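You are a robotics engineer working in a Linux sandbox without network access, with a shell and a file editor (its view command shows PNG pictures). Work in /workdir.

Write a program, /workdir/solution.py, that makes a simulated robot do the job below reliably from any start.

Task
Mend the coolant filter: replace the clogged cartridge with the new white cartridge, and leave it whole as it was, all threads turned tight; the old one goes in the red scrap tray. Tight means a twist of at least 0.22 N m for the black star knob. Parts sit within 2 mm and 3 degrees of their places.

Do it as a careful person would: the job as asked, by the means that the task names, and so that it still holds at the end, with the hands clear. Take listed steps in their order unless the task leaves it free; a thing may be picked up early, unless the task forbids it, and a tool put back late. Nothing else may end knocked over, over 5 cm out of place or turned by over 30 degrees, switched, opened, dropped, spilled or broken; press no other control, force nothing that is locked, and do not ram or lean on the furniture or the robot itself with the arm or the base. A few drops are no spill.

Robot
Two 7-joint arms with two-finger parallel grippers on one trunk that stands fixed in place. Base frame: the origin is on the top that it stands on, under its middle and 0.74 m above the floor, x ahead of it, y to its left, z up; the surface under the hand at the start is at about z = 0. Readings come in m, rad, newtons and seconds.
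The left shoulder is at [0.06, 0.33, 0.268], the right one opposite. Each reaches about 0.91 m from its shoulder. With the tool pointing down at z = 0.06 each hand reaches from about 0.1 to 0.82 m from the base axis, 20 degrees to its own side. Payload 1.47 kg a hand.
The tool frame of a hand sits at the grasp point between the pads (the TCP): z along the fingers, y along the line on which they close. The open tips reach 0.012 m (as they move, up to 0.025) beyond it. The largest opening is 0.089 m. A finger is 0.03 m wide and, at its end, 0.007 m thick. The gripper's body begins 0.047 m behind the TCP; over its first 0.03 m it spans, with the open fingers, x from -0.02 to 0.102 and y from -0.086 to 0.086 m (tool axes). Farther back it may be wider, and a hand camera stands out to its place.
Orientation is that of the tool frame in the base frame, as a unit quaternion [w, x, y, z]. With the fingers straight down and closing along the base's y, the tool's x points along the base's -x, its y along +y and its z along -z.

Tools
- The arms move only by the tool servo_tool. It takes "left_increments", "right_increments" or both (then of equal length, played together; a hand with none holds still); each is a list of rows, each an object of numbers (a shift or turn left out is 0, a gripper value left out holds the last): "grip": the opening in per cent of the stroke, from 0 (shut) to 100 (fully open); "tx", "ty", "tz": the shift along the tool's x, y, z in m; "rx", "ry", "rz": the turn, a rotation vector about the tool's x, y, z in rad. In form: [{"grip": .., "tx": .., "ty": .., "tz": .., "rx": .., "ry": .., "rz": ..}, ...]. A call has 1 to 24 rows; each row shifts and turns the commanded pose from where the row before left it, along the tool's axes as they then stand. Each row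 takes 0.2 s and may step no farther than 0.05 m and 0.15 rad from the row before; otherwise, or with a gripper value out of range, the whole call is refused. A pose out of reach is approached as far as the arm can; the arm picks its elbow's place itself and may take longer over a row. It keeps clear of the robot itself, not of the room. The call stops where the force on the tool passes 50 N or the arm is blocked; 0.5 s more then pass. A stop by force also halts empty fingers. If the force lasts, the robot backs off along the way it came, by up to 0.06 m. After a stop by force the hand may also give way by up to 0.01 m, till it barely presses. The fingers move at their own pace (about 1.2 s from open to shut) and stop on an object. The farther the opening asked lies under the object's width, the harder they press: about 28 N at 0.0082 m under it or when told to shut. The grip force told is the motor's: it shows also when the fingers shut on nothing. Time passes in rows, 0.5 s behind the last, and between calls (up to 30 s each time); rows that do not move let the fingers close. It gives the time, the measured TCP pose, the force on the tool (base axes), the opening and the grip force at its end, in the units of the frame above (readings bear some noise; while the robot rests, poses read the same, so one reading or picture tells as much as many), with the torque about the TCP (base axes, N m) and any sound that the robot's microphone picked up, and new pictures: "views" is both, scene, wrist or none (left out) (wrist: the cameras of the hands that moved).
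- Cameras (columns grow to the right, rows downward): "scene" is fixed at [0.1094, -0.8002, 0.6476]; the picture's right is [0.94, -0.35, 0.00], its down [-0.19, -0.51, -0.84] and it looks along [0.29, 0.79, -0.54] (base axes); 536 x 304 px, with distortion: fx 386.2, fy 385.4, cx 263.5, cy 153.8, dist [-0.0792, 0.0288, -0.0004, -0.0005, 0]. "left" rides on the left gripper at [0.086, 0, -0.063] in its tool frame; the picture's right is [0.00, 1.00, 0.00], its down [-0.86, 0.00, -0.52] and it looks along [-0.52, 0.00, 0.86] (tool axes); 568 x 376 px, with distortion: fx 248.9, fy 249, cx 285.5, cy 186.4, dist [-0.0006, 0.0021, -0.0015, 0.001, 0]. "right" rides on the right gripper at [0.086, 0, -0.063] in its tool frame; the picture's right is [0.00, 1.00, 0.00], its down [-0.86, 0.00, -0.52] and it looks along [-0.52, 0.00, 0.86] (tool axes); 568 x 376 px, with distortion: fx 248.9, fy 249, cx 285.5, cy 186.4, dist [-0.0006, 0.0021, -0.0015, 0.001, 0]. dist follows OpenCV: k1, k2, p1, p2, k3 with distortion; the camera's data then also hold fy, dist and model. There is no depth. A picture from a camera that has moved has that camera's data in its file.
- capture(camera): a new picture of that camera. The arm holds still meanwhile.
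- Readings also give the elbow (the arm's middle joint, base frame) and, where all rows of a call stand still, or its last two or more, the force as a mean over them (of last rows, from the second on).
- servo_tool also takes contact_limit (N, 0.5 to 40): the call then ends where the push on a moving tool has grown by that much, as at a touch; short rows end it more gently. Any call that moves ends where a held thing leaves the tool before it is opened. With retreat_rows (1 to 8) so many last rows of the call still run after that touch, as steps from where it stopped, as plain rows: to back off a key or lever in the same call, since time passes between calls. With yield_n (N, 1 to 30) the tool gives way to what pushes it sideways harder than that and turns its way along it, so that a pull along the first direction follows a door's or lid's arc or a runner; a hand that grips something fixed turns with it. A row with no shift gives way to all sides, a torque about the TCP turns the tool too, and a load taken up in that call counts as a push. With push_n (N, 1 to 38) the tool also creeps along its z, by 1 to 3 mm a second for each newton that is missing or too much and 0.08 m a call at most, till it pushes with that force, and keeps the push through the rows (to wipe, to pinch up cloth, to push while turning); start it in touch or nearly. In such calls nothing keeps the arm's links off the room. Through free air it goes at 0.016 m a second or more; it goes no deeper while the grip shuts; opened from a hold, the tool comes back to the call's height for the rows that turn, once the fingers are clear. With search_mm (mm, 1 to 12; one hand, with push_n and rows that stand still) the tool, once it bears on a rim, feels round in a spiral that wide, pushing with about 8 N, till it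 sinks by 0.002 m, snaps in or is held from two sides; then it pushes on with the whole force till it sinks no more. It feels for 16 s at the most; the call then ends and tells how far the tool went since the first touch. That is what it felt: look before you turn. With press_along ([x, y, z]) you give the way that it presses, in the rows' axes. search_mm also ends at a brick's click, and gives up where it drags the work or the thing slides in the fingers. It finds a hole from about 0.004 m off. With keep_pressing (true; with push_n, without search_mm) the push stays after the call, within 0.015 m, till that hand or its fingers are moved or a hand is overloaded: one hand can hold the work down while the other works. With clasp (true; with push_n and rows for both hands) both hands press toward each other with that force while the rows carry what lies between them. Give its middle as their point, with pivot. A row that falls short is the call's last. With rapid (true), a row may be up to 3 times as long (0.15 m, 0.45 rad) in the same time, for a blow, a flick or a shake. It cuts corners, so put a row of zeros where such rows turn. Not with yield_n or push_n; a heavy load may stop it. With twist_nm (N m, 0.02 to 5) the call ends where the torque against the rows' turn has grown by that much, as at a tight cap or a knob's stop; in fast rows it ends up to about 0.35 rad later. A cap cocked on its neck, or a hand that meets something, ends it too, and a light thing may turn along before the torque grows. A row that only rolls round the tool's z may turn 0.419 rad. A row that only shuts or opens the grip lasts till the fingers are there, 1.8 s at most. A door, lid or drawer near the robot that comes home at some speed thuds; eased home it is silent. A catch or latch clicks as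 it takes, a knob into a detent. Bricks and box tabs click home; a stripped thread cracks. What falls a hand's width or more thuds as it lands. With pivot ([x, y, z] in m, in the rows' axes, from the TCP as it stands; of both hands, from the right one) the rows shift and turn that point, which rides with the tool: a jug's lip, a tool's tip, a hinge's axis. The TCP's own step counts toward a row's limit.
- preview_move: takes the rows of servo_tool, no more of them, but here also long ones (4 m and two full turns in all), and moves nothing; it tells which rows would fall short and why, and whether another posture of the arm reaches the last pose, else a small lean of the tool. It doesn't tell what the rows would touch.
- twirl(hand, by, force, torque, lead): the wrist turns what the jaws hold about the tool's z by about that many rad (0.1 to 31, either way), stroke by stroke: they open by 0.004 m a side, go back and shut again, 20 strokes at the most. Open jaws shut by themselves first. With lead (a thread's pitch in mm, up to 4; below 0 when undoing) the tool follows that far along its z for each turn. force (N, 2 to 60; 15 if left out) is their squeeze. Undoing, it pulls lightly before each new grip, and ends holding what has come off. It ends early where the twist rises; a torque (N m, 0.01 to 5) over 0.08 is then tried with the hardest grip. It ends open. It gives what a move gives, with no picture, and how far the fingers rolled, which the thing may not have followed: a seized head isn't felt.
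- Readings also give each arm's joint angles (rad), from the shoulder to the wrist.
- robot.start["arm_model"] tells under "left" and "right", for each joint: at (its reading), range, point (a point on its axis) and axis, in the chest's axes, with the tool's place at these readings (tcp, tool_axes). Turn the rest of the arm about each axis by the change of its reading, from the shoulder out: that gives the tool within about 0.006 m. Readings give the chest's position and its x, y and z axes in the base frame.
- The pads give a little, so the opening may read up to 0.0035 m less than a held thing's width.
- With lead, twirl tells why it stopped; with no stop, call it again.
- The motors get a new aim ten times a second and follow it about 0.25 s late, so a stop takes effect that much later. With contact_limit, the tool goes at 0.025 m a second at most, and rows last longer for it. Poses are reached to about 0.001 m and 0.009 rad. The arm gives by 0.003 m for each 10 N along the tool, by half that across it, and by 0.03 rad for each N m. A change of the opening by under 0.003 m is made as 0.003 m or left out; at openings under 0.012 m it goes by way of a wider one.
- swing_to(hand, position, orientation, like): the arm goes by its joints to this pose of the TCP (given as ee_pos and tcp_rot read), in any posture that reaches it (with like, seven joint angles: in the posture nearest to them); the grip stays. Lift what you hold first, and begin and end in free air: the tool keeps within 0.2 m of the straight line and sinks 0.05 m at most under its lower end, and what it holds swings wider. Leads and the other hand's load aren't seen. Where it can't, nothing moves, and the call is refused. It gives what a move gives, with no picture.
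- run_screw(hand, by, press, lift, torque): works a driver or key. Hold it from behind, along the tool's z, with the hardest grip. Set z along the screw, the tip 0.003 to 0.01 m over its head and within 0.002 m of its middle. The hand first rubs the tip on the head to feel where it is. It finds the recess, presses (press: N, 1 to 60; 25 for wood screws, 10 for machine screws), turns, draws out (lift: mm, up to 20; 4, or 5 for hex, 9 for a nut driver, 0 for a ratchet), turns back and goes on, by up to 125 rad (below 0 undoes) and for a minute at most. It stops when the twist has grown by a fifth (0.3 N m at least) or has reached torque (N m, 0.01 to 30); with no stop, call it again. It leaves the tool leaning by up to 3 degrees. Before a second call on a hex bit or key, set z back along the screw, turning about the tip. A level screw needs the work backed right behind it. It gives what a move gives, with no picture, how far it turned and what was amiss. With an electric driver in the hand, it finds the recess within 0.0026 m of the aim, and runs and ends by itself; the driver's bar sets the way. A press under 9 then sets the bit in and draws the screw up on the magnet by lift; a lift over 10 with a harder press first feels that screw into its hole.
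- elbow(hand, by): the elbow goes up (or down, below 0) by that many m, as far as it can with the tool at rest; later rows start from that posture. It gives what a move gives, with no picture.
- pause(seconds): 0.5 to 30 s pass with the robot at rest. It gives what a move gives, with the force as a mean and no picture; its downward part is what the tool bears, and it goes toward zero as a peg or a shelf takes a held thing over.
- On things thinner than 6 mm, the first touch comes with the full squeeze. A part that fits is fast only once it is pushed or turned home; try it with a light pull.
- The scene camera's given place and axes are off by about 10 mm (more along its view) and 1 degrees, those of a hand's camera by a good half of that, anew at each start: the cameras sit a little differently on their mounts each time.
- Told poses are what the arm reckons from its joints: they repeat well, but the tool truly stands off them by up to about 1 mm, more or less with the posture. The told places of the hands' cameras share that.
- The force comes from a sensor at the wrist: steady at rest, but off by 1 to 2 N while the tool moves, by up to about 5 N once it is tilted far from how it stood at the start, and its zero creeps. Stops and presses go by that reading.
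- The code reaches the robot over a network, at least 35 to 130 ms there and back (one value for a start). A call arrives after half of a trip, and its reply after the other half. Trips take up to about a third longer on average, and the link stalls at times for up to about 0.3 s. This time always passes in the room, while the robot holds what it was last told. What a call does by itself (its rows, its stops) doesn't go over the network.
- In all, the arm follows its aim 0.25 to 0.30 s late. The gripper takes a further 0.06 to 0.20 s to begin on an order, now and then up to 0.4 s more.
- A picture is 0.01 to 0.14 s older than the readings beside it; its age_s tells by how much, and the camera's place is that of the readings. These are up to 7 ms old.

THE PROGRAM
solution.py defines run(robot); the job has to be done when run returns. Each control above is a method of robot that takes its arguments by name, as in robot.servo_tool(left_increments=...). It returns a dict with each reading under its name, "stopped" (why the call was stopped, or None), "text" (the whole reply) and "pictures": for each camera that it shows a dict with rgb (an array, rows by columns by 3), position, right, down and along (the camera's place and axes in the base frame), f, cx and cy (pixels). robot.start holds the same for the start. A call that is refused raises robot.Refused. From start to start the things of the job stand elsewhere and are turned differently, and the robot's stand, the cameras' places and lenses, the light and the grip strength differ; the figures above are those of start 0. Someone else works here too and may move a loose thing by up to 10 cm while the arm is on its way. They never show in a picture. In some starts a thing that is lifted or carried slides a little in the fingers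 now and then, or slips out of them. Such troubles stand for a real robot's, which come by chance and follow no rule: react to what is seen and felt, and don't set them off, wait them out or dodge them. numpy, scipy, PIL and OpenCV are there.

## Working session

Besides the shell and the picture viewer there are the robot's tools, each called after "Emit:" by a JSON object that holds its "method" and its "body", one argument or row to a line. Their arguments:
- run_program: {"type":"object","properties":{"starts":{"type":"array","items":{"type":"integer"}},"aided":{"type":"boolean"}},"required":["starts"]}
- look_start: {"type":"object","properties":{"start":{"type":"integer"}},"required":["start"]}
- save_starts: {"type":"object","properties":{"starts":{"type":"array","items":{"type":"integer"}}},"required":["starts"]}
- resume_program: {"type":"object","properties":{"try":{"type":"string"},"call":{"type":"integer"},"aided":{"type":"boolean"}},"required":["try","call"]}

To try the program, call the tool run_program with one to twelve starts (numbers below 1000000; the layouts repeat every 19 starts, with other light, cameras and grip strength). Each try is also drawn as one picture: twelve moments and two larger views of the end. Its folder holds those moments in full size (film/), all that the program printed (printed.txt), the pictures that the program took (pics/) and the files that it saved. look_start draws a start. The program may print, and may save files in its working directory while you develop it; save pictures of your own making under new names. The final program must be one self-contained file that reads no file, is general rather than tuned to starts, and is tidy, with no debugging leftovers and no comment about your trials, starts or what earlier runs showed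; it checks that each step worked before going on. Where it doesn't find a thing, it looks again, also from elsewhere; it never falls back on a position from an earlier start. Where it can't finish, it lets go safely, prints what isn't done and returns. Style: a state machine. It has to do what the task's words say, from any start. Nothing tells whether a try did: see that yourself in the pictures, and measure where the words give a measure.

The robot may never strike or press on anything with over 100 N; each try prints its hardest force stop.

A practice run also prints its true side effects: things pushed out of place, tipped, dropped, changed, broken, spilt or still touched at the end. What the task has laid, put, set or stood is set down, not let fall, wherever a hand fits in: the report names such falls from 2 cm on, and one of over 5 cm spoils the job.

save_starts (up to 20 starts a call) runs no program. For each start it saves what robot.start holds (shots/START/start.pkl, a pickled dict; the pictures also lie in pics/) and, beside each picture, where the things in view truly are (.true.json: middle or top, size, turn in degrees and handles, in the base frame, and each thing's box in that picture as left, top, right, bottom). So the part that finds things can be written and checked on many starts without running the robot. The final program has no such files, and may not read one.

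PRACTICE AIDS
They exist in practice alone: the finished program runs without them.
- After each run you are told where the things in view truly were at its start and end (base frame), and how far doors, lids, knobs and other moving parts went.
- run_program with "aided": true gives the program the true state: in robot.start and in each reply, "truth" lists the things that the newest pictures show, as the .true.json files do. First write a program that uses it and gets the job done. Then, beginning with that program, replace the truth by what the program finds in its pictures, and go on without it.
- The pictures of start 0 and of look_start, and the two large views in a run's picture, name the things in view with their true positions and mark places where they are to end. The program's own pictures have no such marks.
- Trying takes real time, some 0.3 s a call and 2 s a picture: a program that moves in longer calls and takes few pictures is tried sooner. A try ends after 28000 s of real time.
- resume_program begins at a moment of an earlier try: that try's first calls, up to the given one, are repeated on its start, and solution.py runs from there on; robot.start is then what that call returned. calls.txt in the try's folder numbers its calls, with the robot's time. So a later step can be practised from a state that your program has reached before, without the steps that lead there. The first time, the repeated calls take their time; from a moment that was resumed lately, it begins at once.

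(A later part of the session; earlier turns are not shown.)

Emit:
{"method": "run_program", "body": {
  "starts": [30,38,39,40,41,43,44,45,47,53,54,55],
  "aided": true
}}

```text
start 30: the program ran to its end; ended at 658 s after 252 calls; force stops 2, the hardest at 50 N; side effects: none; picture: runs/020_start30/film.png
truly, at the start (base frame, m): white cartridge middle [-0.002, -0.11, 0.032], turned -120.0 degrees; blue filter housing middle [0.21, -0.1, 0.087], turned -90.0 degrees; black star knob middle [0.21, -0.1, 0.143], turned -90.0 degrees; scrap top [0.19, 0.131, 0.004], turned -67.0 degrees; leaflet middle [0.467, 0.021, 0.133], turned -104.0 degrees; red scrap tray middle [0.19, 0.131, 0.018], turned -67.0 degrees
truly, at the end (base frame, m): white cartridge middle [-0.002, -0.11, 0.032], turned -120.0 degrees; blue filter housing middle [0.211, -0.099, 0.087], turned -144.0 degrees; black star knob middle [0.303, -0.11, 0.014], turned -156.0 degrees; scrap top [0.19, 0.131, 0.004], turned -67.0 degrees; leaflet middle [0.467, 0.021, 0.133], turned -104.0 degrees; red scrap tray middle [0.19, 0.131, 0.018], turned -67.0 degrees
star knob: it slipped out of the fingers
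star knob: it is not where it was expected
star knob: it is not where it was expected
star knob: stopped in row 9 (right hand): the force on the tool passed its limit at 50 N (the readings are from after the stop); the commanded pose is now the measured one
star knob: the arm fell short
star knob: stopped in row 10 (right hand): the force on the tool passed its limit at 50 N (the readings are from after the stop); the commanded pose is now the measured one
star knob: it is not where it was expected
star knob: it is not where it was expected
star knob: it is not where it was expected
star knob: it is not where it was expected
star knob: it is not where it was expected
Not done: star knob off the filter, housing off the filter, retainer off the filter, clogged cartridge into the tray, new cartridge onto the filter, retainer onto the filter, housing onto the filter, star knob onto the filter, knob tightened.

start 38: the program ran to its end; ended at 727 s after 260 calls; force stops 0; side effects: none; picture: runs/020_start38/film.png
truly, at the start (base frame, m): white cartridge middle [0.13, -0.182, 0.032], turned -103.0 degrees; blue filter housing middle [0.21, -0.05, 0.087], turned -90.0 degrees; black star knob middle [0.21, -0.05, 0.143], turned -90.0 degrees; scrap top [0.309, 0.129, 0.004], turned -104.0 degrees; leaflet middle [0.578, -0.14, 0.133], turned -86.0 degrees; red scrap tray middle [0.309, 0.129, 0.018], turned -104.0 degrees
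truly, at the end (base frame, m): blue filter housing middle [0.21, -0.05, 0.087], turned -90.0 degrees; black star knob middle [0.21, -0.05, 0.142], turned -132.0 degrees; clogged cartridge middle [0.311, 0.13, 0.036], turned -91.0 degrees; scrap top [0.309, 0.129, 0.004], turned -104.0 degrees; red scrap tray middle [0.309, 0.129, 0.018], turned -104.0 degrees
clogged cartridge: it slipped out of the fingers
Done: the new cartridge is in, the knob is tight and the clogged cartridge is in the tray.

start 39: the program ran to its end; ended at 568 s after 206 calls; force stops 3, the hardest at 58 N; side effects: none; picture: runs/020_start39/film.png
truly, at the start (base frame, m): white cartridge middle [0.084, 0.04, 0.032], turned -68.0 degrees; blue filter housing middle [0.21, 0.0, 0.087], turned -90.0 degrees; black star knob middle [0.21, 0.0, 0.143], turned -90.0 degrees; scrap top [0.294, 0.18, 0.004], turned -75.0 degrees; leaflet middle [0.514, -0.098, 0.133], turned -95.0 degrees; red scrap tray middle [0.294, 0.18, 0.018], turned -75.0 degrees
truly, at the end (base frame, m): white cartridge middle [0.084, 0.04, 0.032], turned -68.0 degrees; blue filter housing middle [0.206, 0.0, 0.101], turned -55.0 degrees; black star knob middle [0.191, -0.148, 0.014], turned -148.0 degrees; scrap top [0.294, 0.18, 0.004], turned -75.0 degrees; leaflet middle [0.515, -0.098, 0.133], turned -95.0 degrees; red scrap tray middle [0.294, 0.18, 0.018], turned -75.0 degrees
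star knob: it slipped out of the fingers
star knob: it slipped out of the fingers
star knob: it slipped out of the fingers
star knob: it is not where it was expected
star knob: it is not where it was expected
star knob: stopped in row 6 (right hand): the force on the tool passed its limit at 50 N (the readings are from after the stop); the commanded pose is now the measured one
star knob: the arm fell short
star knob: the arm fell short
star knob: stopped in row 10 (right hand): the force on the tool passed its limit at 50 N (the readings are from after the stop); the commanded pose is now the measured one
star knob: stopped in row 9 (right hand): the force on the tool passed its limit at 58 N (the readings are from after the stop); the commanded pose is now the measured one
Not done: star knob off the filter, housing off the filter, retainer off the filter, clogged cartridge into the tray, new cartridge onto the filter, retainer onto the filter, housing onto the filter, star knob onto the filter, knob tightened.

start 40: the program ran to its end; ended at 866 s after 321 calls; force stops 0; side effects: none; picture: runs/020_start40/film.png
truly, at the start (base frame, m): white cartridge middle [0.26, -0.307, 0.032], turned -78.0 degrees; blue filter housing middle [0.26, -0.05, 0.087], turned -90.0 degrees; black star knob middle [0.26, -0.05, 0.143], turned -90.0 degrees; scrap top [0.245, 0.246, 0.004], turned -125.0 degrees; leaflet middle [0.552, -0.049, 0.133], turned -78.0 degrees; red scrap tray middle [0.245, 0.246, 0.018], turned -125.0 degrees
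truly, at the end (base frame, m): white cartridge middle [0.26, -0.05, 0.074], turned -42.0 degrees; blue filter housing middle [0.259, -0.05, 0.087], turned -90.0 degrees; black star knob middle [0.26, -0.05, 0.142], turned -97.0 degrees; clogged cartridge middle [0.245, 0.245, 0.036], turned -54.0 degrees; scrap top [0.245, 0.246, 0.004], turned -125.0 degrees; leaflet middle [0.552, -0.049, 0.133], turned -78.0 degrees
star knob: it is not where it was expected
star knob: it slipped out of the fingers
Done: the new cartridge is in, the knob is tight and the clogged cartridge is in the tray.

start 41: the program ran to its end; ended at 701 s after 233 calls; force stops 0; side effects: none; picture: runs/020_start41/film.png
truly, at the start (base frame, m): white cartridge middle [0.152, -0.206, 0.032], turned -123.0 degrees; blue filter housing middle [0.26, -0.05, 0.087], turned -90.0 degrees; black star knob middle [0.26, -0.05, 0.143], turned -90.0 degrees; scrap top [0.158, 0.122, 0.004], turned -111.0 degrees; leaflet middle [0.605, -0.063, 0.133], turned -111.0 degrees
truly, at the end (base frame, m): blue filter housing middle [0.261, -0.049, 0.087], turned -90.0 degrees; black star knob middle [0.26, -0.05, 0.142], turned -141.0 degrees; clogged cartridge middle [0.16, 0.121, 0.036], turned -54.0 degrees; scrap top [0.158, 0.122, 0.004], turned -111.0 degrees; red scrap tray middle [0.158, 0.122, 0.018], turned -111.0 degrees
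Done: the new cartridge is in, the knob is tight and the clogged cartridge is in the tray.

start 43: the program ran to its end; ended at 1010 s after 530 calls; force stops 0; side effects: none; picture: runs/020_start43/film.png
truly, at the start (base frame, m): white cartridge middle [0.282, -0.161, 0.032], turned -173.0 degrees; blue filter housing middle [0.21, -0.15, 0.087], turned -90.0 degrees; black star knob middle [0.21, -0.15, 0.143], turned -90.0 degrees; scrap top [0.173, 0.123, 0.004], turned -124.0 degrees; leaflet middle [0.482, -0.187, 0.133], turned -71.0 degrees; red scrap tray middle [0.173, 0.123, 0.018], turned -124.0 degrees
truly, at the end (base frame, m): white cartridge middle [0.21, -0.15, 0.074], turned -73.0 degrees; blue filter housing middle [0.25, -0.524, 0.045], turned -152.0 degrees; black star knob middle [0.409, -0.331, 0.014], turned 79.0 degrees; clogged cartridge middle [0.175, 0.119, 0.036], turned -57.0 degrees; scrap top [0.173, 0.123, 0.004], turned -124.0 degrees; leaflet middle [0.482, -0.187, 0.133], turned -71.0 degrees; red scrap tray middle [0.173, 0.123, 0.018], turned -124.0 degrees
housing: it slipped out of the fingers
housing: it slipped out of the fingers
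new cartridge: it slipped out of the fingers
new cartridge: it slipped out of the fingers
new cartridge: it is not where it was expected
retainer: it slipped out of the fingers
retainer: it slipped out of the fingers
retainer: it slipped out of the fingers
retainer: there is no clear way to the place
retainer: there is no clear way to the place
retainer: there is no clear way to the place
retainer: there is no clear way to the place
retainer: there is no clear way to the place
retainer: there is no clear way to the place
retainer: there is no clear way to the place
Not done: retainer onto the filter, housing onto the filter, star knob onto the filter, knob tightened.

start 44: the program ran to its end; ended at 723 s after 234 calls; force stops 0; side effects: none; picture: runs/020_start44/film.png
truly, at the start (base frame, m): white cartridge middle [0.327, -0.203, 0.032], turned 91.0 degrees; blue filter housing middle [0.26, -0.05, 0.087], turned -90.0 degrees; black star knob middle [0.26, -0.05, 0.143], turned -90.0 degrees; scrap top [0.216, 0.19, 0.004], turned -53.0 degrees; leaflet middle [0.56, 0.078, 0.133], turned -109.0 degrees; red scrap tray middle [0.216, 0.19, 0.018], turned -53.0 degrees
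truly, at the end (base frame, m): white cartridge middle [0.26, -0.05, 0.074], turned 110.0 degrees; blue filter housing middle [0.26, -0.051, 0.087], turned -88.0 degrees; black star knob middle [0.26, -0.05, 0.142], turned -109.0 degrees; clogged cartridge middle [0.215, 0.19, 0.036], turned -75.0 degrees; scrap top [0.216, 0.19, 0.004], turned -53.0 degrees; leaflet middle [0.56, 0.078, 0.133], turned -109.0 degrees; red scrap tray middle [0.216, 0.19, 0.018], turned -53.0 degrees
Done: the new cartridge is in, the knob is tight and the clogged cartridge is in the tray.

start 45: the program ran to its end; ended at 887 s after 414 calls; force stops 8, the hardest at 60 N; side effects: none; picture: runs/020_start45/film.png
truly, at the start (base frame, m): white cartridge middle [0.24, -0.295, 0.032], turned 111.0 degrees; blue filter housing middle [0.26, -0.15, 0.087], turned -90.0 degrees; black star knob middle [0.26, -0.15, 0.143], turned -90.0 degrees; scrap top [0.148, 0.119, 0.004], turned -96.0 degrees; leaflet middle [0.535, -0.171, 0.133], turned -110.0 degrees
truly, at the end (base frame, m): white cartridge middle [0.26, -0.15, 0.074], turned 175.0 degrees; yellow retainer middle [0.658, -0.544, 0.011], turned -1.0 degrees; blue filter housing middle [0.301, -0.446, 0.045], turned 153.0 degrees; black star knob middle [0.34, 0.02, 0.012], turned -72.0 degrees; clogged cartridge middle [0.15, 0.12, 0.036], turned -55.0 degrees; leaflet middle [0.535, -0.171, 0.133], turned -110.0 degrees; red scrap tray middle [0.148, 0.119, 0.018], turned -96.0 degrees
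housing: it slipped out of the fingers
retainer: it slipped out of the fingers
retainer: it is not where it was expected
retainer: it is not where it was expected
retainer: stopped in row 10 (right hand): the force on the tool passed its limit at 50 N (the readings are from after the stop); the commanded pose is now the measured one
retainer: stopped in row 9 (right hand): the force on the tool passed its limit at 52 N (the readings are from after the stop); the commanded pose is now the measured one
retainer: stopped in row 4 (right hand): the force on the tool passed its limit at 50 N (the readings are from after the stop); the commanded pose is now the measured one
retainer: stopped in row 3 (right hand): the force on the tool passed its limit at 50 N (the readings are from after the stop); the commanded pose is now the measured one
retainer: stopped in row 3 (right hand): the force on the tool passed its limit at 60 N (the readings are from after the stop); the commanded pose is now the measured one
retainer: stopped in row 3 (right hand): the force on the tool passed its limit at 50 N (the readings are from after the stop); the commanded pose is now the measured one
retainer: stopped in row 3 (right hand): the force on the tool passed its limit at 50 N (the readings are from after the stop); the commanded pose is now the measured one
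retainer: stopped in row 3 (right hand): the force on the tool passed its limit at 60 N (the readings are from after the stop); the commanded pose is now the measured one
Not done: retainer onto the filter, housing onto the filter, star knob onto the filter, knob tightened.

start 47: the program ran to its end; ended at 672 s after 338 calls; force stops 0; side effects: none; picture: runs/020_start47/film.png
truly, at the start (base frame, m): white cartridge middle [0.297, -0.039, 0.032], turned -101.0 degrees; blue filter housing middle [0.21, -0.1, 0.087], turned -90.0 degrees; black star knob middle [0.21, -0.1, 0.143], turned -90.0 degrees; scrap top [0.183, 0.194, 0.004], turned -80.0 degrees; leaflet middle [0.531, 0.004, 0.133], turned -74.0 degrees; red scrap tray middle [0.183, 0.194, 0.018], turned -80.0 degrees; ear defenders middle [0.62, -0.6, 0.041], turned -80.0 degrees
truly, at the end (base frame, m): white cartridge middle [0.21, -0.1, 0.074], turned 9.0 degrees; blue filter housing middle [0.21, -0.1, 0.087], turned 81.0 degrees; black star knob middle [0.549, -0.353, 0.014], turned 117.0 degrees; clogged cartridge middle [0.185, 0.189, 0.036], turned -65.0 degrees; scrap top [0.182, 0.194, 0.004], turned -80.0 degrees; leaflet middle [0.531, 0.004, 0.133], turned -74.0 degrees
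housing: it slipped out of the fingers
housing: it is not where it was set down
housing: it slipped out of the fingers
star knob: it is not where it was expected
star knob: there is no clear way to the place
star knob: there is no clear way to the place
star knob: there is no clear way to the place
star knob: there is no clear way to the place
star knob: there is no clear way to the place
star knob: there is no clear way to the place
star knob: there is no clear way to the place
star knob: there is no clear way to the place
star knob: there is no clear way to the place
star knob: there is no clear way to the place
Not done: star knob onto the filter, knob tightened.

start 53: the program ran to its end; ended at 487 s after 181 calls; force stops 10, the hardest at 76 N; side effects: none; picture: runs/020_start53/film.png
truly, at the start (base frame, m): white cartridge middle [0.369, -0.164, 0.032], turned -96.0 degrees; blue filter housing middle [0.26, -0.1, 0.087], turned -90.0 degrees; black star knob middle [0.26, -0.1, 0.143], turned -90.0 degrees; scrap top [0.363, 0.135, 0.004], turned -98.0 degrees; red scrap tray middle [0.363, 0.135, 0.018], turned -98.0 degrees; leaflet middle [0.586, -0.195, 0.133], turned -99.0 degrees
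truly, at the end (base frame, m): white cartridge middle [0.369, -0.164, 0.032], turned -96.0 degrees; yellow retainer middle [0.347, -0.33, 0.1], turned -144.0 degrees; blue filter housing middle [0.341, -0.319, 0.045], turned -144.0 degrees; black star knob middle [0.179, 0.101, 0.012], turned -91.0 degrees; clogged cartridge middle [0.26, -0.1, 0.074], turned -97.0 degrees; scrap top [0.363, 0.135, 0.004], turned -98.0 degrees; leaflet middle [0.586, -0.195, 0.133], turned -99.0 degrees; red scrap tray middle [0.363, 0.135, 0.018], turned -98.0 degrees
retainer: it slipped out of the fingers
retainer: stopped in row 12 (right hand): the force on the tool passed its limit at 55 N (the readings are from after the stop); the commanded pose is now the measured one
retainer: stopped in row 7 (right hand): the force on the tool passed its limit at 55 N (the readings are from after the stop); the commanded pose is now the measured one
retainer: stopped in row 7 (right hand): the force on the tool passed its limit at 76 N (the readings are from after the stop); the commanded pose is now the measured one
retainer: stopped in row 7 (right hand): the force on the tool passed its limit at 56 N (the readings are from after the stop); the commanded pose is now the measured one
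retainer: stopped in row 7 (right hand): the force on the tool passed its limit at 55 N (the readings are from after the stop); the commanded pose is now the measured one
retainer: stopped in row 7 (right hand): the force on the tool passed its limit at 55 N (the readings are from after the stop); the commanded pose is now the measured one
retainer: stopped in row 7 (right hand): the force on the tool passed its limit at 56 N (the readings are from after the stop); the commanded pose is now the measured one
retainer: stopped in row 7 (right hand): the force on the tool passed its limit at 57 N (the readings are from after the stop); the commanded pose is now the measured one
retainer: stopped in row 7 (right hand): the force on the tool passed its limit at 66 N (the readings are from after the stop); the commanded pose is now the measured one
retainer: stopped in row 7 (right hand): the force on the tool passed its limit at 76 N (the readings are from after the stop); the commanded pose is now the measured one
Not done: retainer off the filter, clogged cartridge into the tray, new cartridge onto the filter, retainer onto the filter, housing onto the filter, star knob onto the filter, knob tightened.

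start 54: the program ran to its end; ended at 560 s after 216 calls; force stops 0; side effects: cf clogged was dropped, not set down; picture: runs/020_start54/film.png
truly, at the start (base frame, m): white cartridge middle [0.366, 0.0, 0.032], turned -83.0 degrees; blue filter housing middle [0.26, -0.05, 0.087], turned -90.0 degrees; black star knob middle [0.26, -0.05, 0.143], turned -90.0 degrees; scrap top [0.273, 0.248, 0.004], turned -52.0 degrees; red scrap tray middle [0.273, 0.248, 0.018], turned -52.0 degrees; leaflet middle [0.628, -0.147, 0.133], turned -109.0 degrees
truly, at the end (base frame, m): white cartridge middle [0.366, 0.0, 0.032], turned -83.0 degrees; yellow retainer middle [0.34, -0.36, 0.011], turned -144.0 degrees; blue filter housing middle [0.421, -0.12, 0.045], turned -108.0 degrees; black star knob middle [0.34, -0.22, 0.012], turned -126.0 degrees; clogged cartridge middle [0.254, 0.242, 0.025], turned -178.0 degrees; scrap top [0.276, 0.257, 0.004], turned -52.0 degrees; red scrap tray middle [0.276, 0.257, 0.018], turned -52.0 degrees
clogged cartridge: it slipped out of the fingers
clogged cartridge: it is not where it was expected
clogged cartridge: the fingers met something on the way down
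clogged cartridge: the fingers met something on the way down
clogged cartridge: the fingers met something on the way down
clogged cartridge: the fingers met something on the way down
clogged cartridge: the fingers met something on the way down
clogged cartridge: the fingers met something on the way down
clogged cartridge: the fingers met something on the way down
clogged cartridge: the fingers met something on the way down
clogged cartridge: the fingers met something on the way down
Not done: clogged cartridge into the tray, new cartridge onto the filter, retainer onto the filter, housing onto the filter, star knob onto the filter, knob tightened.

start 55: the program ran to its end; ended at 696 s after 250 calls; force stops 0; side effects: none; picture: runs/020_start55/film.png
truly, at the start (base frame, m): white cartridge middle [0.189, -0.167, 0.032], turned 46.0 degrees; blue filter housing middle [0.26, 0.0, 0.087], turned -90.0 degrees; black star knob middle [0.26, 0.0, 0.143], turned -90.0 degrees; scrap top [0.235, 0.165, 0.004], turned -91.0 degrees; red scrap tray middle [0.235, 0.165, 0.018], turned -91.0 degrees; leaflet middle [0.631, 0.029, 0.133], turned -86.0 degrees
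truly, at the end (base frame, m): blue filter housing middle [0.26, 0.0, 0.087], turned -90.0 degrees; black star knob middle [0.26, 0.0, 0.142], turned -139.0 degrees; clogged cartridge middle [0.235, 0.166, 0.036], turned -95.0 degrees; scrap top [0.235, 0.165, 0.004], turned -91.0 degrees; red scrap tray middle [0.235, 0.165, 0.018], turned -91.0 degrees
new cartridge: it slipped out of the fingers
Done: the new cartridge is in, the knob is tight and the clogged cartridge is in the tray.
```

```bash
cd /workdir; show(){ sed -n "/$2/,\$p" runs/$1/full.txt | cut -c1-165 | grep -v "gap\|^ locate\|^ recover\|twirl" | head -$3; }; echo == 30; show 020_start30 DROP 42; echo == 39; show 020_start39 DROP 62
```

```text
== 30
  DROP star knob set_down [ 0.277 -0.238  0.21  -0.103 -0.002]
 set_down    star knob         t   261 cpu  0.1 [ 0.294 -0.253  0.21  -0.338  0.   ] w 0.0 j [1.2, -1.1, -0.7, 2.7, -0.6, 1.4, -1.9]
star knob: it slipped out of the fingers
    ranked [('1.61', [0.304, -0.113, 0.016], 88), ('1.32', [0.225, -0.146, 0.016], 92), ('1.29', [0.185, -0.149, 0.013], 64)]
 search      star knob         t   285 cpu  3.3 [ 0.294 -0.253  0.24  -4.924  0.35 ] w 0.0884 j [0.3, -0.6, 0.2, 2.5, -0.2, 1.4, 2.3]
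      hover [ 0.3   -0.104  0.03  -1.144 -0.26 ] room -19
    spot #16 NONE true [0.303, -0.11, 0.014] tilt 51 
star knob: it is not where it was expected
    ranked [('1.71', [0.304, -0.108, 0.011], 180), ('1.18', [0.223, -0.147, 0.016], 91), ('1.16', [0.223, -0.147, 0.016], 90)]
 search      star knob         t   331 cpu  3.2 [ 0.304 -0.113  0.31  -4.514  0.35 ] w 0.0884 j [0.3, -0.4, 0.5, 2.1, -0.1, 1.5, 2.1]
      hover [ 0.305 -0.109  0.041 -0.715 -0.26 ] room -4
    spot #20 NONE true [0.303, -0.11, 0.014] tilt 51 
star knob: it is not where it was expected
    ranked [('1.29', [0.223, -0.146, 0.016], 91), ('1.27', [0.225, -0.049, 0.016], 91), ('1.25', [0.225, -0.051, 0.016], 90)]
 search      star knob         t   380 cpu  3.3 [ 0.304 -0.108  0.31  -4.504  0.348] w 0.0889 j [0.5, -0.4, 0.4, 2.1, -0.1, 1.5, 2.2]
star knob: stopped in row 9 (right hand): the force on the tool passed its limit at 50 N (the readings are from after the stop); the commanded pose is now the measur
star knob: the arm fell short
 reset_posture star knob         t   408 cpu  0.0 [ 0.27  -0.1    0.38  -0.002  0.004] w 0.0601 j [0.9, -0.5, -0.1, 2.1, -0.0, 1.6, -2.3]
star knob: stopped in row 10 (right hand): the force on the tool passed its limit at 50 N (the readings are from after the stop); the commanded pose is now the measu
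      hover [ 0.228 -0.149  0.03  -3.58   0.   ] room -23
    spot #24 [ 0.082 -0.148  0.016] tilt 88.6 err [-220.8, -37.8, 2.1] true tilt 51 share 0.62
      hover [ 0.085 -0.136  0.029 -1.802 -0.5  ] room 4
    spot #25 NONE true [0.303, -0.11, 0.014] tilt 51 
star knob: it is not where it was expected
    ranked [('1.36', [0.197, -0.15, 0.016], 88), ('1.05', [-0.123, 0.041, 0.013], 62), ('0.96', [-0.122, 0.042, 0.013], 63)]
 search      star knob         t   474 cpu  3.3 [ 0.082 -0.148  0.26  -3.791  0.348] w 0.0889 j [1.7, -0.9, 0.1, 2.6, -0.2, 1.6, 2.4]
      hover [ 0.197 -0.149  0.03  -4.713 -0.26 ] room -20
    spot #29 NONE true [0.303, -0.11, 0.014] tilt 51 
star knob: it is not where it was expected
    ranked [('1.30', [0.194, -0.149, 0.016], 91), ('1.25', [0.226, -0.144, 0.016], 90), ('1.24', [0.226, -0.144, 0.016], 90)]
 search      star knob         t   519 cpu  3.5 [ 0.197 -0.15   0.241 -4.321  0.349] w 0.0889 j [1.2, -0.7, -0.0, 2.6, -0.2, 1.5, 2.4]
      hover [ 0.194 -0.143  0.03  -4.704  0.   ] room -29
    spot #33 NONE true [0.303, -0.11, 0.014] tilt 51 
star knob: it is not where it was expected
    ranked [('1.17', [0.226, -0.144, 0.016], 90), ('1.05', [0.238, -0.152, 0.016], 90), ('0.99', [0.236, -0.151, 0.016], 90)]
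    ranked [('1.27', [0.236, -0.146, 0.011], 180), ('1.27', [0.235, -0.05, 0.016], 91), ('1.26', [0.187, -0.051, 0.016], 89)]
 search      star knob         t   591 cpu  9.6 [ 0.27  -0.1    0.38  -4.412  0.351] w 0.0889 j [0.8, -0.4, 0.2, 2.0, -0.2, 1.8, 2.2]
      hover [ 0.243 -0.16   0.037 -1.133  1.13 ] room -9
    spot #40 NONE true [0.303, -0.11, 0.014] tilt 51 
star knob: it is not where it was expected
    ranked [('1.34', [0.231, -0.149, 0.016], 89), ('1.14', [0.187, -0.055, 0.013], 63), ('1.13', [0.19, -0.052, 0.016], 90)]
 search      star knob         t   640 cpu  3.5 [ 0.236 -0.145  0.24  -4.434  0.35 ] w 0.0884 j [0.6, -0.6, 0.3, 2.5, -0.1, 1.4, 2.2]
== 39
  DROP star knob lift [0.211 0.001 0.189 0.718 0.002]
 lift        star knob         t   251 cpu  0.0 [ 0.211  0.     0.189  0.718 -0.001] w 0.0 j [1.0, -0.3, 0.1, 2.5, 0.0, 1.0, -2.8]
star knob: it slipped out of the fingers
      hover [ 0.21  -0.     0.162 -0.     0.   ] room 96
    on_rod #13 [ 0.21 -0.    0.15] tilt 0.0 err [0.0, -0.2, -0.2] true tilt 0 over seat 7.3
      hover [ 0.21  -0.     0.169  0.07   0.   ] room 99
 grasp       star knob         t   265 cpu  0.0 [ 0.21  -0.     0.169  0.07  -0.001] w 0.0347 j [0.9, -0.3, 0.2, 2.5, 0.1, 0.9, -2.1]
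 unscrew     star knob         t   292 cpu  0.0 [ 0.21   0.     0.176  0.756 -0.002] w 0.0347 j [1.0, -0.3, 0.1, 2.5, 0.0, 0.9, -2.8]
 lift        star knob         t   293 cpu  0.0 [ 0.21   0.     0.19   0.756 -0.002] w 0.0347 j [1.0, -0.3, 0.1, 2.5, 0.0, 1.0, -2.8]
  DROP star knob set_down [ 0.253 -0.05   0.21   0.294 -0.001]
 set_down    star knob         t   299 cpu  0.1 [ 0.27  -0.077  0.21   0.064 -0.   ] w 0.0 j [0.8, -0.5, 0.1, 2.5, 0.0, 1.1, -2.4]
star knob: it slipped out of the fingers
    ranked [('1.77', [0.357, -0.265, 0.011], 180), ('1.35', [0.227, -0.048, 0.016], 88), ('1.31', [0.227, -0.048, 0.016], 88)]
 search      star knob         t   322 cpu  3.2 [ 0.27  -0.077  0.24  -4.362  0.35 ] w 0.0887 j [0.6, -0.3, 0.4, 2.3, -0.2, 1.4, 2.3]
      hover [ 0.355 -0.263  0.042 -0.558 -0.5  ] room 19
    spot #17 [ 0.356 -0.265  0.011] tilt 180.0 err [0.0, -0.0, -0.6] true tilt 180 share 0.75
      hover [ 0.354 -0.264  0.042 -0.558 -0.5  ] room 19
 grasp       star knob         t   344 cpu  0.1 [ 0.354 -0.264  0.042 -0.558 -0.5  ] w 0.0184 j [0.3, -0.2, -0.0, 2.9, -1.4, 0.4, -0.9]
 lift        star knob         t   345 cpu  0.0 [ 0.354 -0.264  0.092 -0.559 -0.5  ] w 0.0184 j [0.4, -0.5, -0.1, 3.0, -1.0, 0.5, -1.4]
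      hover [ 0.3   -0.191  0.025 -1.571  1.069] room 41
    spot #19 [ 0.305 -0.162  0.018] tilt 90.0 err [-0.6, -1.0, 1.3] true tilt 90 share 0.84
 set_down    star knob         t   362 cpu  0.8 [ 0.3   -0.191  0.075 -1.573  1.07 ] w 0.0439 j [0.0, -0.0, -0.2, 2.9, 1.2, 1.1, -2.8]
      hover [ 0.305 -0.15   0.031 -1.54  -0.5  ] room 20
    spot #20 [ 0.306 -0.159  0.018] tilt 90.0 err [-0.3, 1.6, 1.5] true tilt 90 share 0.83
      hover [ 0.305 -0.147  0.031 -1.532 -0.5  ] room 19
 grasp       star knob         t   378 cpu  0.0 [ 0.305 -0.147  0.031 -1.531 -0.5  ] w 0.0347 j [-0.2, 0.3, 1.0, 2.5, -0.7, 1.0, -0.2]
 lift        star knob         t   380 cpu  0.0 [ 0.305 -0.147  0.081 -1.53  -0.5  ] w 0.0347 j [-0.3, 0.0, 1.1, 2.5, -0.4, 1.0, -0.5]
  DROP star knob set_down [ 0.301 -0.168  0.141 -1.562  0.766]
 set_down    star knob         t   389 cpu  0.3 [ 0.3   -0.171  0.141 -1.57   0.995] w 0.0 j [0.4, -0.5, -0.5, 3.0, 1.0, 1.0, -2.4]
star knob: it slipped out of the fingers
    ranked [('1.71', [0.192, -0.148, 0.017], 85), ('1.40', [0.184, -0.049, 0.013], 64), ('1.40', [0.184, -0.05, 0.013], 64)]
 search      star knob         t   415 cpu  3.1 [ 0.3   -0.159  0.24  -4.626  0.347] w 0.0887 j [0.5, -0.4, 0.2, 2.4, -0.2, 1.4, 2.3]
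      hover [ 0.184 -0.143  0.031 -0.472 -0.26 ] room 31
    spot #25 NONE true [0.191, -0.148, 0.014] tilt 51 
star knob: it is not where it was expected
    ranked [('1.59', [0.189, -0.147, 0.011], 180), ('1.23', [0.235, -0.048, 0.013], 63), ('1.23', [0.235, -0.048, 0.013], 63)]
 search      star knob         t   458 cpu  3.6 [ 0.192 -0.148  0.24  -4.296  0.351] w 0.0887 j [0.9, -0.7, 0.2, 2.6, -0.1, 1.5, 2.3]
      hover [ 0.19  -0.149  0.042 -4.127 -0.5  ] room 42
    spot #29 NONE true [0.191, -0.148, 0.014] tilt 51 
star knob: it is not where it was expected
    ranked [('1.32', [0.235, -0.048, 0.013], 63), ('1.21', [0.193, -0.046, 0.016], 91), ('1.14', [0.184, -0.052, 0.016], 91)]
 search      star knob         t   502 cpu  3.3 [ 0.189 -0.147  0.24  -4.283  0.351] w 0.0887 j [0.8, -0.7, 0.3, 2.6, -0.1, 1.5, 2.2]
star knob: stopped in row 6 (right hand): the force on the tool passed its limit at 50 N (the readings are from after the stop); the commanded pose is now the measur
star knob: the arm fell short
 reset_posture star knob         t   522 cpu  0.0 [ 0.27  -0.1    0.38  -0.002  0.002] w 0.0596 j [0.9, -0.5, -0.1, 2.1, -0.0, 1.6, -2.3]
star knob: the arm fell short
 reset_posture star knob         t   542 cpu  0.0 [ 0.27  -0.1    0.38  -0.002  0.002] w 0.0605 j [0.9, -0.5, -0.1, 2.1, -0.0, 1.6, -2.3]
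star knob: stopped in row 10 (right hand): the force on the tool passed its limit at 50 N (the readings are from after the stop); the commanded pose is now the measu
star knob: stopped in row 9 (right hand): the force on the tool passed its limit at 58 N (the readings are from after the stop); the commanded pose is now the measur
Not done: star knob off the filter, housing off the filter, retainer off the filter, clogged cartridge into the tray, new cartridge onto the filter, retainer onto th
 give_up     star knob         t   568 cpu  0.0 [ 0.247 -0.046  0.25  -3.136  0.004] w 0.0887 j [0.7, -0.5, 0.2, 2.4, 0.1, 1.2, 0.9]
```

View /workdir/runs/020_start30/film.png

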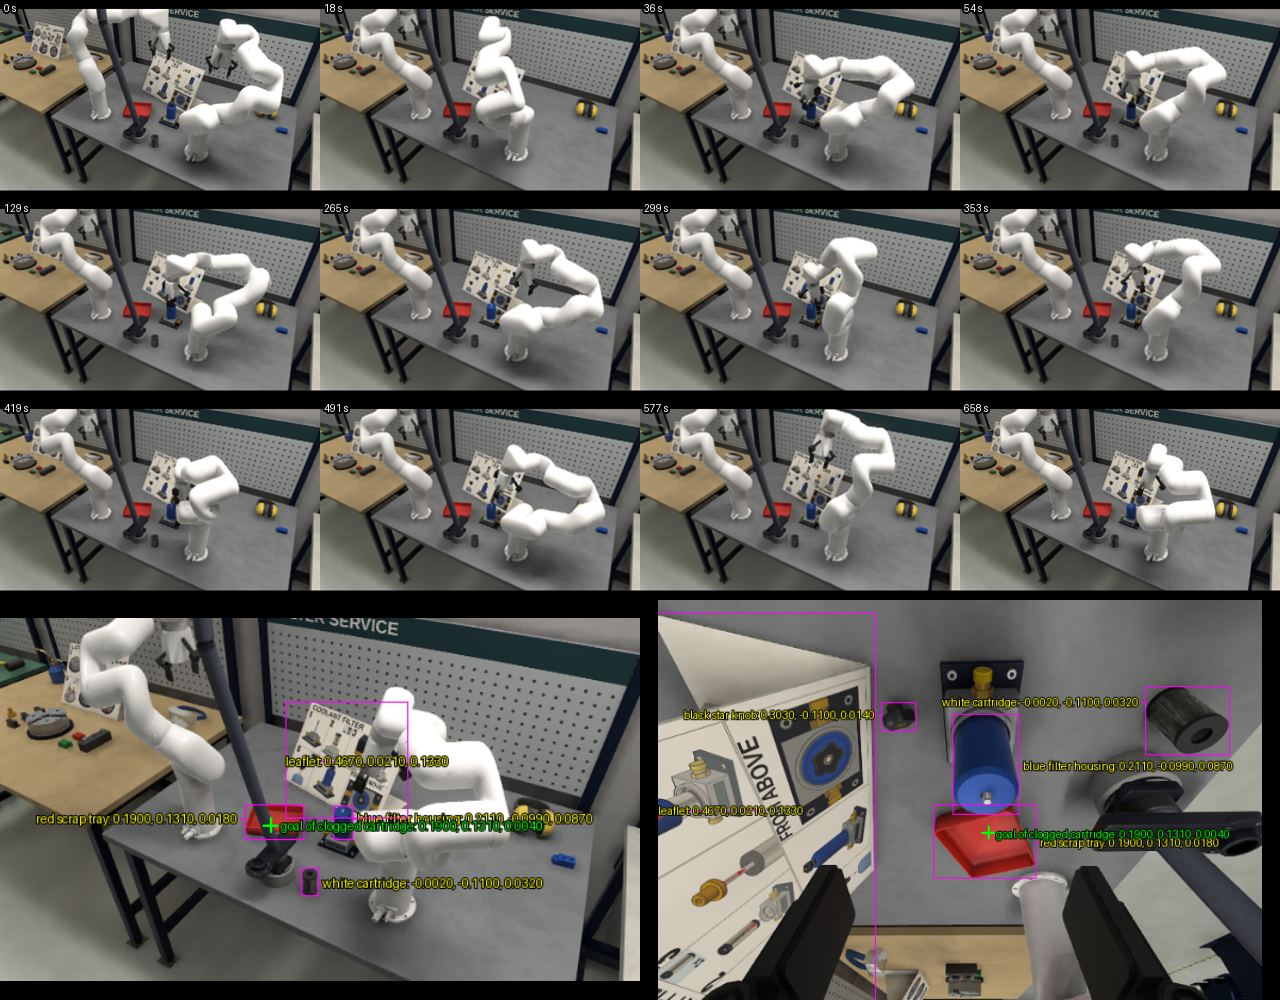

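```bash
cd /workdir; show(){ sed -n "/$2/,\$p" runs/$1/full.txt | cut -c1-165 | grep -v "gap\|^ locate\|^ recover\|twirl" | head -$3; }; echo == 43; show 020_start43 "DROP retainer" 36; echo == 45; show 020_start45 "DROP retainer" 24;  echo == 47; grep -B6 -A16 "star knob: it is not where" runs/020_start47/full.txt | cut -c1-165; echo == 53; show 020_start53 "DROP retainer" 8; echo == 54; show 020_start54 "DROP clog" 16
```

```text
== 43
  DROP retainer set_down [ 0.522 -0.097  0.34  -1.884 -0.029]
 set_down    retainer          t   892 cpu  1.1 [ 0.534 -0.147  0.34  -2.095  0.077] w 0.0 j [0.2, 0.1, 0.1, 1.7, 0.0, 1.4, -0.7]
retainer: it slipped out of the fingers
    ranked [('0.39', [0.398, -0.211, 0.015], 121), ('0.33', [0.421, -0.33, 0.015], 121), ('0.31', [0.421, -0.33, 0.015], 121)]
    ranked [('0.96', [0.089, 0.094, 0.019], 122), ('0.95', [0.216, -0.1, 0.015], 121), ('0.89', [0.213, -0.102, 0.015], 121)]
    ranked [('1.00', [0.209, -0.193, 0.015], 121), ('0.96', [0.089, 0.097, 0.019], 121), ('0.96', [0.089, 0.094, 0.019], 122)]
    ranked [('1.03', [0.209, -0.109, 0.015], 121), ('1.02', [0.172, 0.035, 0.019], 122), ('1.00', [0.209, -0.193, 0.015], 121)]
 search      retainer          t   984 cpu 12.4 [ 0.27   0.12   0.381 -4.107  0.35 ] w 0.0888 j [1.4, 0.3, -0.2, 1.2, -0.2, 1.8, 2.2]
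retainer: there is no clear way to the place
 reset_posture retainer          t   997 cpu  0.0 [ 0.27  -0.1    0.38  -0.    -0.002] w 0.0621 j [0.9, -0.5, -0.0, 2.1, -0.0, 1.6, -2.3]
retainer: there is no clear way to the place
 reset_posture retainer          t   999 cpu  0.0 [ 0.27  -0.1    0.38  -0.    -0.002] w 0.0621 j [0.9, -0.5, -0.0, 2.1, -0.0, 1.6, -2.3]
retainer: there is no clear way to the place
 reset_posture retainer          t  1001 cpu  0.0 [ 0.27  -0.1    0.38  -0.    -0.002] w 0.0621 j [0.9, -0.5, -0.0, 2.1, -0.0, 1.6, -2.3]
retainer: there is no clear way to the place
 reset_posture retainer          t  1004 cpu  0.0 [ 0.27  -0.1    0.38  -0.    -0.002] w 0.0621 j [0.9, -0.5, -0.0, 2.1, -0.0, 1.6, -2.3]
retainer: there is no clear way to the place
 reset_posture retainer          t  1006 cpu  0.0 [ 0.27  -0.1    0.38  -0.    -0.002] w 0.0621 j [0.9, -0.5, -0.0, 2.1, -0.0, 1.6, -2.3]
retainer: there is no clear way to the place
 reset_posture retainer          t  1008 cpu  0.0 [ 0.27  -0.1    0.38  -0.    -0.002] w 0.0621 j [0.9, -0.5, -0.0, 2.1, -0.0, 1.6, -2.3]
retainer: there is no clear way to the place
Not done: retainer onto the filter, housing onto the filter, star knob onto the filter, knob tightened.
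 give_up     retainer          t  1010 cpu  0.0 [ 0.27  -0.1    0.38  -0.    -0.002] w 0.0888 j [0.9, -0.5, -0.0, 2.1, -0.0, 1.6, -2.3]
== 45
  DROP retainer insert [ 0.429 -0.453  0.35  -1.403 -0.002]
 insert      retainer          t   512 cpu  0.2 [ 0.426 -0.39   0.35  -1.233 -0.003] w 0.0 j [0.3, -0.4, -0.3, 2.1, -0.1, 1.5, -1.9]
retainer: it slipped out of the fingers
    ranked [('0.68', [0.254, -0.192, 0.015], 121), ('0.34', [0.294, -0.485, 0.015], 121), ('0.33', [0.59, -0.65, 0.015], 121)]
    ranked [('0.98', [0.262, -0.199, 0.015], 121), ('0.97', [0.206, 0.192, 0.014], 121), ('0.96', [0.202, 0.195, 0.014], 121)]
    ranked [('1.07', [0.255, -0.192, 0.015], 121), ('0.97', [0.206, 0.192, 0.014], 121), ('0.96', [0.202, 0.195, 0.014], 121)]
    ranked [('1.08', [0.187, 0.043, 0.019], 122), ('1.07', [0.255, -0.192, 0.015], 121), ('1.05', [0.263, -0.192, 0.015], 121)]
 search      retainer          t   604 cpu 11.4 [ 0.27   0.12   0.381 -4.107  0.349] w 0.0887 j [1.2, 0.3, 0.2, 1.2, -0.3, 1.8, 2.2]
      hover [ 0.189  0.041  0.034 -0.884  0.   ] room -8
    spot #48 NONE true [0.658, -0.544, 0.011] tilt 180 
retainer: it is not where it was expected
    ranked [('1.04', [0.265, -0.11, 0.015], 121), ('0.89', [0.191, 0.044, 0.018], 122), ('0.87', [0.191, 0.047, 0.019], 121)]
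    ranked [('1.04', [0.265, -0.11, 0.015], 121), ('0.98', [0.202, 0.195, 0.015], 121), ('0.97', [0.206, 0.192, 0.015], 121)]
    ranked [('1.04', [0.265, -0.11, 0.015], 121), ('1.01', [0.258, -0.193, 0.015], 121), ('0.99', [0.262, -0.199, 0.015], 121)]
    ranked [('1.09', [0.262, -0.106, 0.014], 121), ('1.04', [0.187, 0.043, 0.019], 122), ('1.02', [0.188, 0.043, 0.019], 121)]
 search      retainer          t   721 cpu 13.9 [ 0.27   0.12   0.38  -4.107  0.351] w 0.0887 j [1.0, 0.3, 0.3, 1.2, -0.4, 1.8, 2.3]
      hover [ 0.26  -0.104  0.03  -0.544 -0.5  ] room -28
    spot #61 NONE true [0.658, -0.544, 0.011] tilt 180 
retainer: it is not where it was expected
    ranked [('0.89', [0.084, 0.06, 0.015], 121), ('0.84', [0.263, -0.106, 0.015], 121), ('0.83', [0.261, -0.096, 0.015], 121)]
    ranked [('0.98', [0.257, -0.205, 0.014], 121), ('0.97', [0.202, 0.196, 0.015], 121), ('0.93', [0.206, 0.192, 0.015], 121)]
    ranked [('1.06', [0.26, -0.196, 0.014], 121), ('0.97', [0.202, 0.196, 0.015], 121), ('0.93', [0.206, 0.192, 0.015], 121)]
    ranked [('1.06', [0.26, -0.196, 0.014], 121), ('1.04', [0.263, -0.107, 0.014], 121), ('1.00', [0.191, 0.049, 0.019], 121)]
 search      retainer          t   840 cpu 14.1 [ 0.27   0.12   0.38  -4.107  0.349] w 0.0887 j [1.0, 0.3, 0.4, 1.3, -0.4, 1.8, 2.3]
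== 47
 insert      housing           t   604 cpu  0.1 [ 0.211 -0.099  0.12   0.004 -0.   ] w 0.0551 j [0.7, -0.5, 0.3, 2.9, 0.2, 0.8, -2.3]
    on_rod #51 [ 0.21  -0.099  0.086] tilt 0.0 err [0.4, 0.7, -0.7] true tilt 0 over seat 0.1
 check_seat  housing           t   608 cpu  0.0 [ 0.211 -0.099  0.17   0.004 -0.001] w 0.0821 j [0.7, -0.7, 0.3, 2.8, 0.2, 1.0, -2.3]
      hover [ 0.361 -0.201  0.031 -0.636  0.   ] room 42
    spot #52 NONE true [0.549, -0.353, 0.014] tilt 51 
 locate      star knob         t   614 cpu  0.4 [ 0.361 -0.201  0.081 -0.637  0.001] w 0.0599 j [0.4, -0.2, 0.1, 2.7, 0.0, 0.6, -2.1]
star knob: it is not where it was expected
 recover     star knob         t   622 cpu  0.0 [ 0.361 -0.201  0.25  -0.637  0.001] w 0.0599 j [0.3, -0.5, 0.1, 2.4, 0.0, 1.2, -2.1]
 locate      star knob         t   622 cpu  0.0 [ 0.361 -0.201  0.25  -0.637  0.001] w 0.0599 j [0.3, -0.5, 0.1, 2.4, 0.0, 1.2, -2.1]
    ranked [('1.66', [0.553, -0.353, 0.013], 63), ('1.26', [0.225, -0.147, 0.016], 91), ('1.25', [0.225, -0.146, 0.016], 91)]
 search      star knob         t   640 cpu  3.7 [ 0.361 -0.201  0.24  -4.835  0.352] w 0.0888 j [-0.0, -0.4, 0.6, 2.3, -0.1, 1.3, 2.2]
 locate      star knob         t   643 cpu  0.0 [ 0.361 -0.201  0.24  -4.835  0.352] w 0.0599 j [-0.0, -0.4, 0.6, 2.3, -0.1, 1.3, 2.2]
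star knob: there is no clear way to the place
 recover     star knob         t   644 cpu  0.0 [ 0.361 -0.201  0.25  -4.835  0.352] w 0.0599 j [-0.0, -0.4, 0.6, 2.3, -0.1, 1.4, 2.2]
 reset_posture star knob         t   651 cpu  0.0 [ 0.27  -0.1    0.38   0.004 -0.002] w 0.0599 j [0.9, -0.5, -0.1, 2.1, -0.0, 1.6, -2.3]
 locate      star knob         t   651 cpu  0.0 [ 0.27  -0.1    0.38   0.004 -0.002] w 0.0599 j [0.9, -0.5, -0.1, 2.1, -0.0, 1.6, -2.3]
star knob: there is no clear way to the place
 recover     star knob         t   652 cpu  0.0 [ 0.27  -0.1    0.38   0.003 -0.002] w 0.0599 j [0.9, -0.5, -0.1, 2.1, -0.0, 1.6, -2.3]
 reset_posture star knob         t   654 cpu  0.0 [ 0.27  -0.1    0.38   0.002 -0.002] w 0.0599 j [0.9, -0.5, -0.1, 2.1, -0.0, 1.6, -2.3]
 locate      star knob         t   654 cpu  0.0 [ 0.27  -0.1    0.38   0.002 -0.002] w 0.0599 j [0.9, -0.5, -0.1, 2.1, -0.0, 1.6, -2.3]
star knob: there is no clear way to the place
 recover     star knob         t   654 cpu  0.0 [ 0.27  -0.1    0.38   0.002 -0.002] w 0.0599 j [0.9, -0.5, -0.1, 2.1, -0.0, 1.6, -2.3]
 reset_posture star knob         t   656 cpu  0.0 [ 0.27  -0.1    0.38   0.002 -0.002] w 0.0599 j [0.9, -0.5, -0.1, 2.1, -0.0, 1.6, -2.3]
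== 53
  DROP retainer set_down [ 0.343 -0.343  0.214 -1.152 -0.   ]
 set_down    retainer          t   316 cpu  0.1 [ 0.328 -0.404  0.214 -1.358 -0.   ] w 0.0 j [0.2, -0.7, -0.4, 2.7, -0.3, 1.2, -1.8]
retainer: it slipped out of the fingers
    ranked [('0.60', [0.485, -0.286, 0.011], 180), ('0.34', [0.358, -0.289, 0.014], 121), ('0.31', [0.361, -0.281, 0.015], 121)]
    ranked [('1.03', [0.407, 0.06, 0.019], 121), ('0.93', [0.264, -0.151, 0.015], 121), ('0.85', [0.304, 0.078, 0.019], 121)]
    ranked [('1.11', [0.255, -0.142, 0.015], 121), ('1.03', [0.407, 0.06, 0.019], 121), ('1.03', [0.408, 0.064, 0.019], 121)]
    ranked [('1.11', [0.255, -0.142, 0.015], 121), ('1.11', [0.306, 0.07, 0.019], 121), ('1.11', [0.306, 0.07, 0.018], 122)]
 search      retainer          t   409 cpu  8.7 [ 0.27   0.12   0.38  -4.106  0.35 ] w 0.0887 j [1.0, 0.3, 0.4, 1.3, -0.4, 1.8, 2.3]
== 54
  DROP clogged cartridge discard [ 0.283  0.143  0.244 -0.105  0.   ]
 discard     clogged cartridge t   348 cpu  0.1 [ 0.276  0.211  0.244 -0.032  0.   ] w 0.0 j [1.0, 0.4, 0.2, 1.5, -0.1, 1.3, -1.9]
clogged cartridge: it slipped out of the fingers
    ranked [('1.42', [0.252, 0.232, 0.025], 90), ('1.42', [0.252, 0.232, 0.025], 90), ('1.34', [0.251, 0.232, 0.025], 91)]
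 search      clogged cartridge t   365 cpu  1.6 [ 0.276  0.212  0.24  -4.05   0.35 ] w 0.0888 j [1.5, 0.6, -0.2, 1.2, -0.2, 1.6, 2.2]
      hover [ 0.252  0.23   0.039 -1.532  0.   ] room -5
    spot #22 NONE true [0.252, 0.232, 0.025] tilt 90 
clogged cartridge: it is not where it was expected
    ranked [('1.38', [0.251, 0.232, 0.025], 90), ('1.38', [0.251, 0.232, 0.025], 90), ('1.32', [0.251, 0.232, 0.025], 91)]
 search      clogged cartridge t   402 cpu  1.6 [ 0.251  0.232  0.24  -4.     0.35 ] w 0.0888 j [1.4, 0.6, -0.1, 1.1, -0.2, 1.6, 2.2]
      hover [ 0.252  0.23   0.039 -1.525  0.   ] room -6
    spot #26 [0.252 0.232 0.024] tilt 90.0 err [-0.3, 0.1, -0.9] true tilt 90 share 0.54
      hover [ 0.252  0.23   0.038 -1.529  0.   ] room -5
 grasp       clogged cartridge t   415 cpu  0.0 [ 0.252  0.23   0.054 -1.534 -0.001] w 0.0672 j [1.1, 0.6, 0.2, 1.7, -0.2, 0.8, -0.3]
clogged cartridge: the fingers met something on the way down
      hover [ 0.252  0.23   0.038 -1.529  0.   ] room -5
```

```bash
cd /workdir; python - <<'EOF'
import cv2,numpy as np
ims=[cv2.imread(f'runs/020_start{s}/film.png')[595:] for s in (43,45,47,53)]
cv2.imwrite('/tmp/a.png',np.vstack(ims))
EOF
```

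```text
(no output)
```

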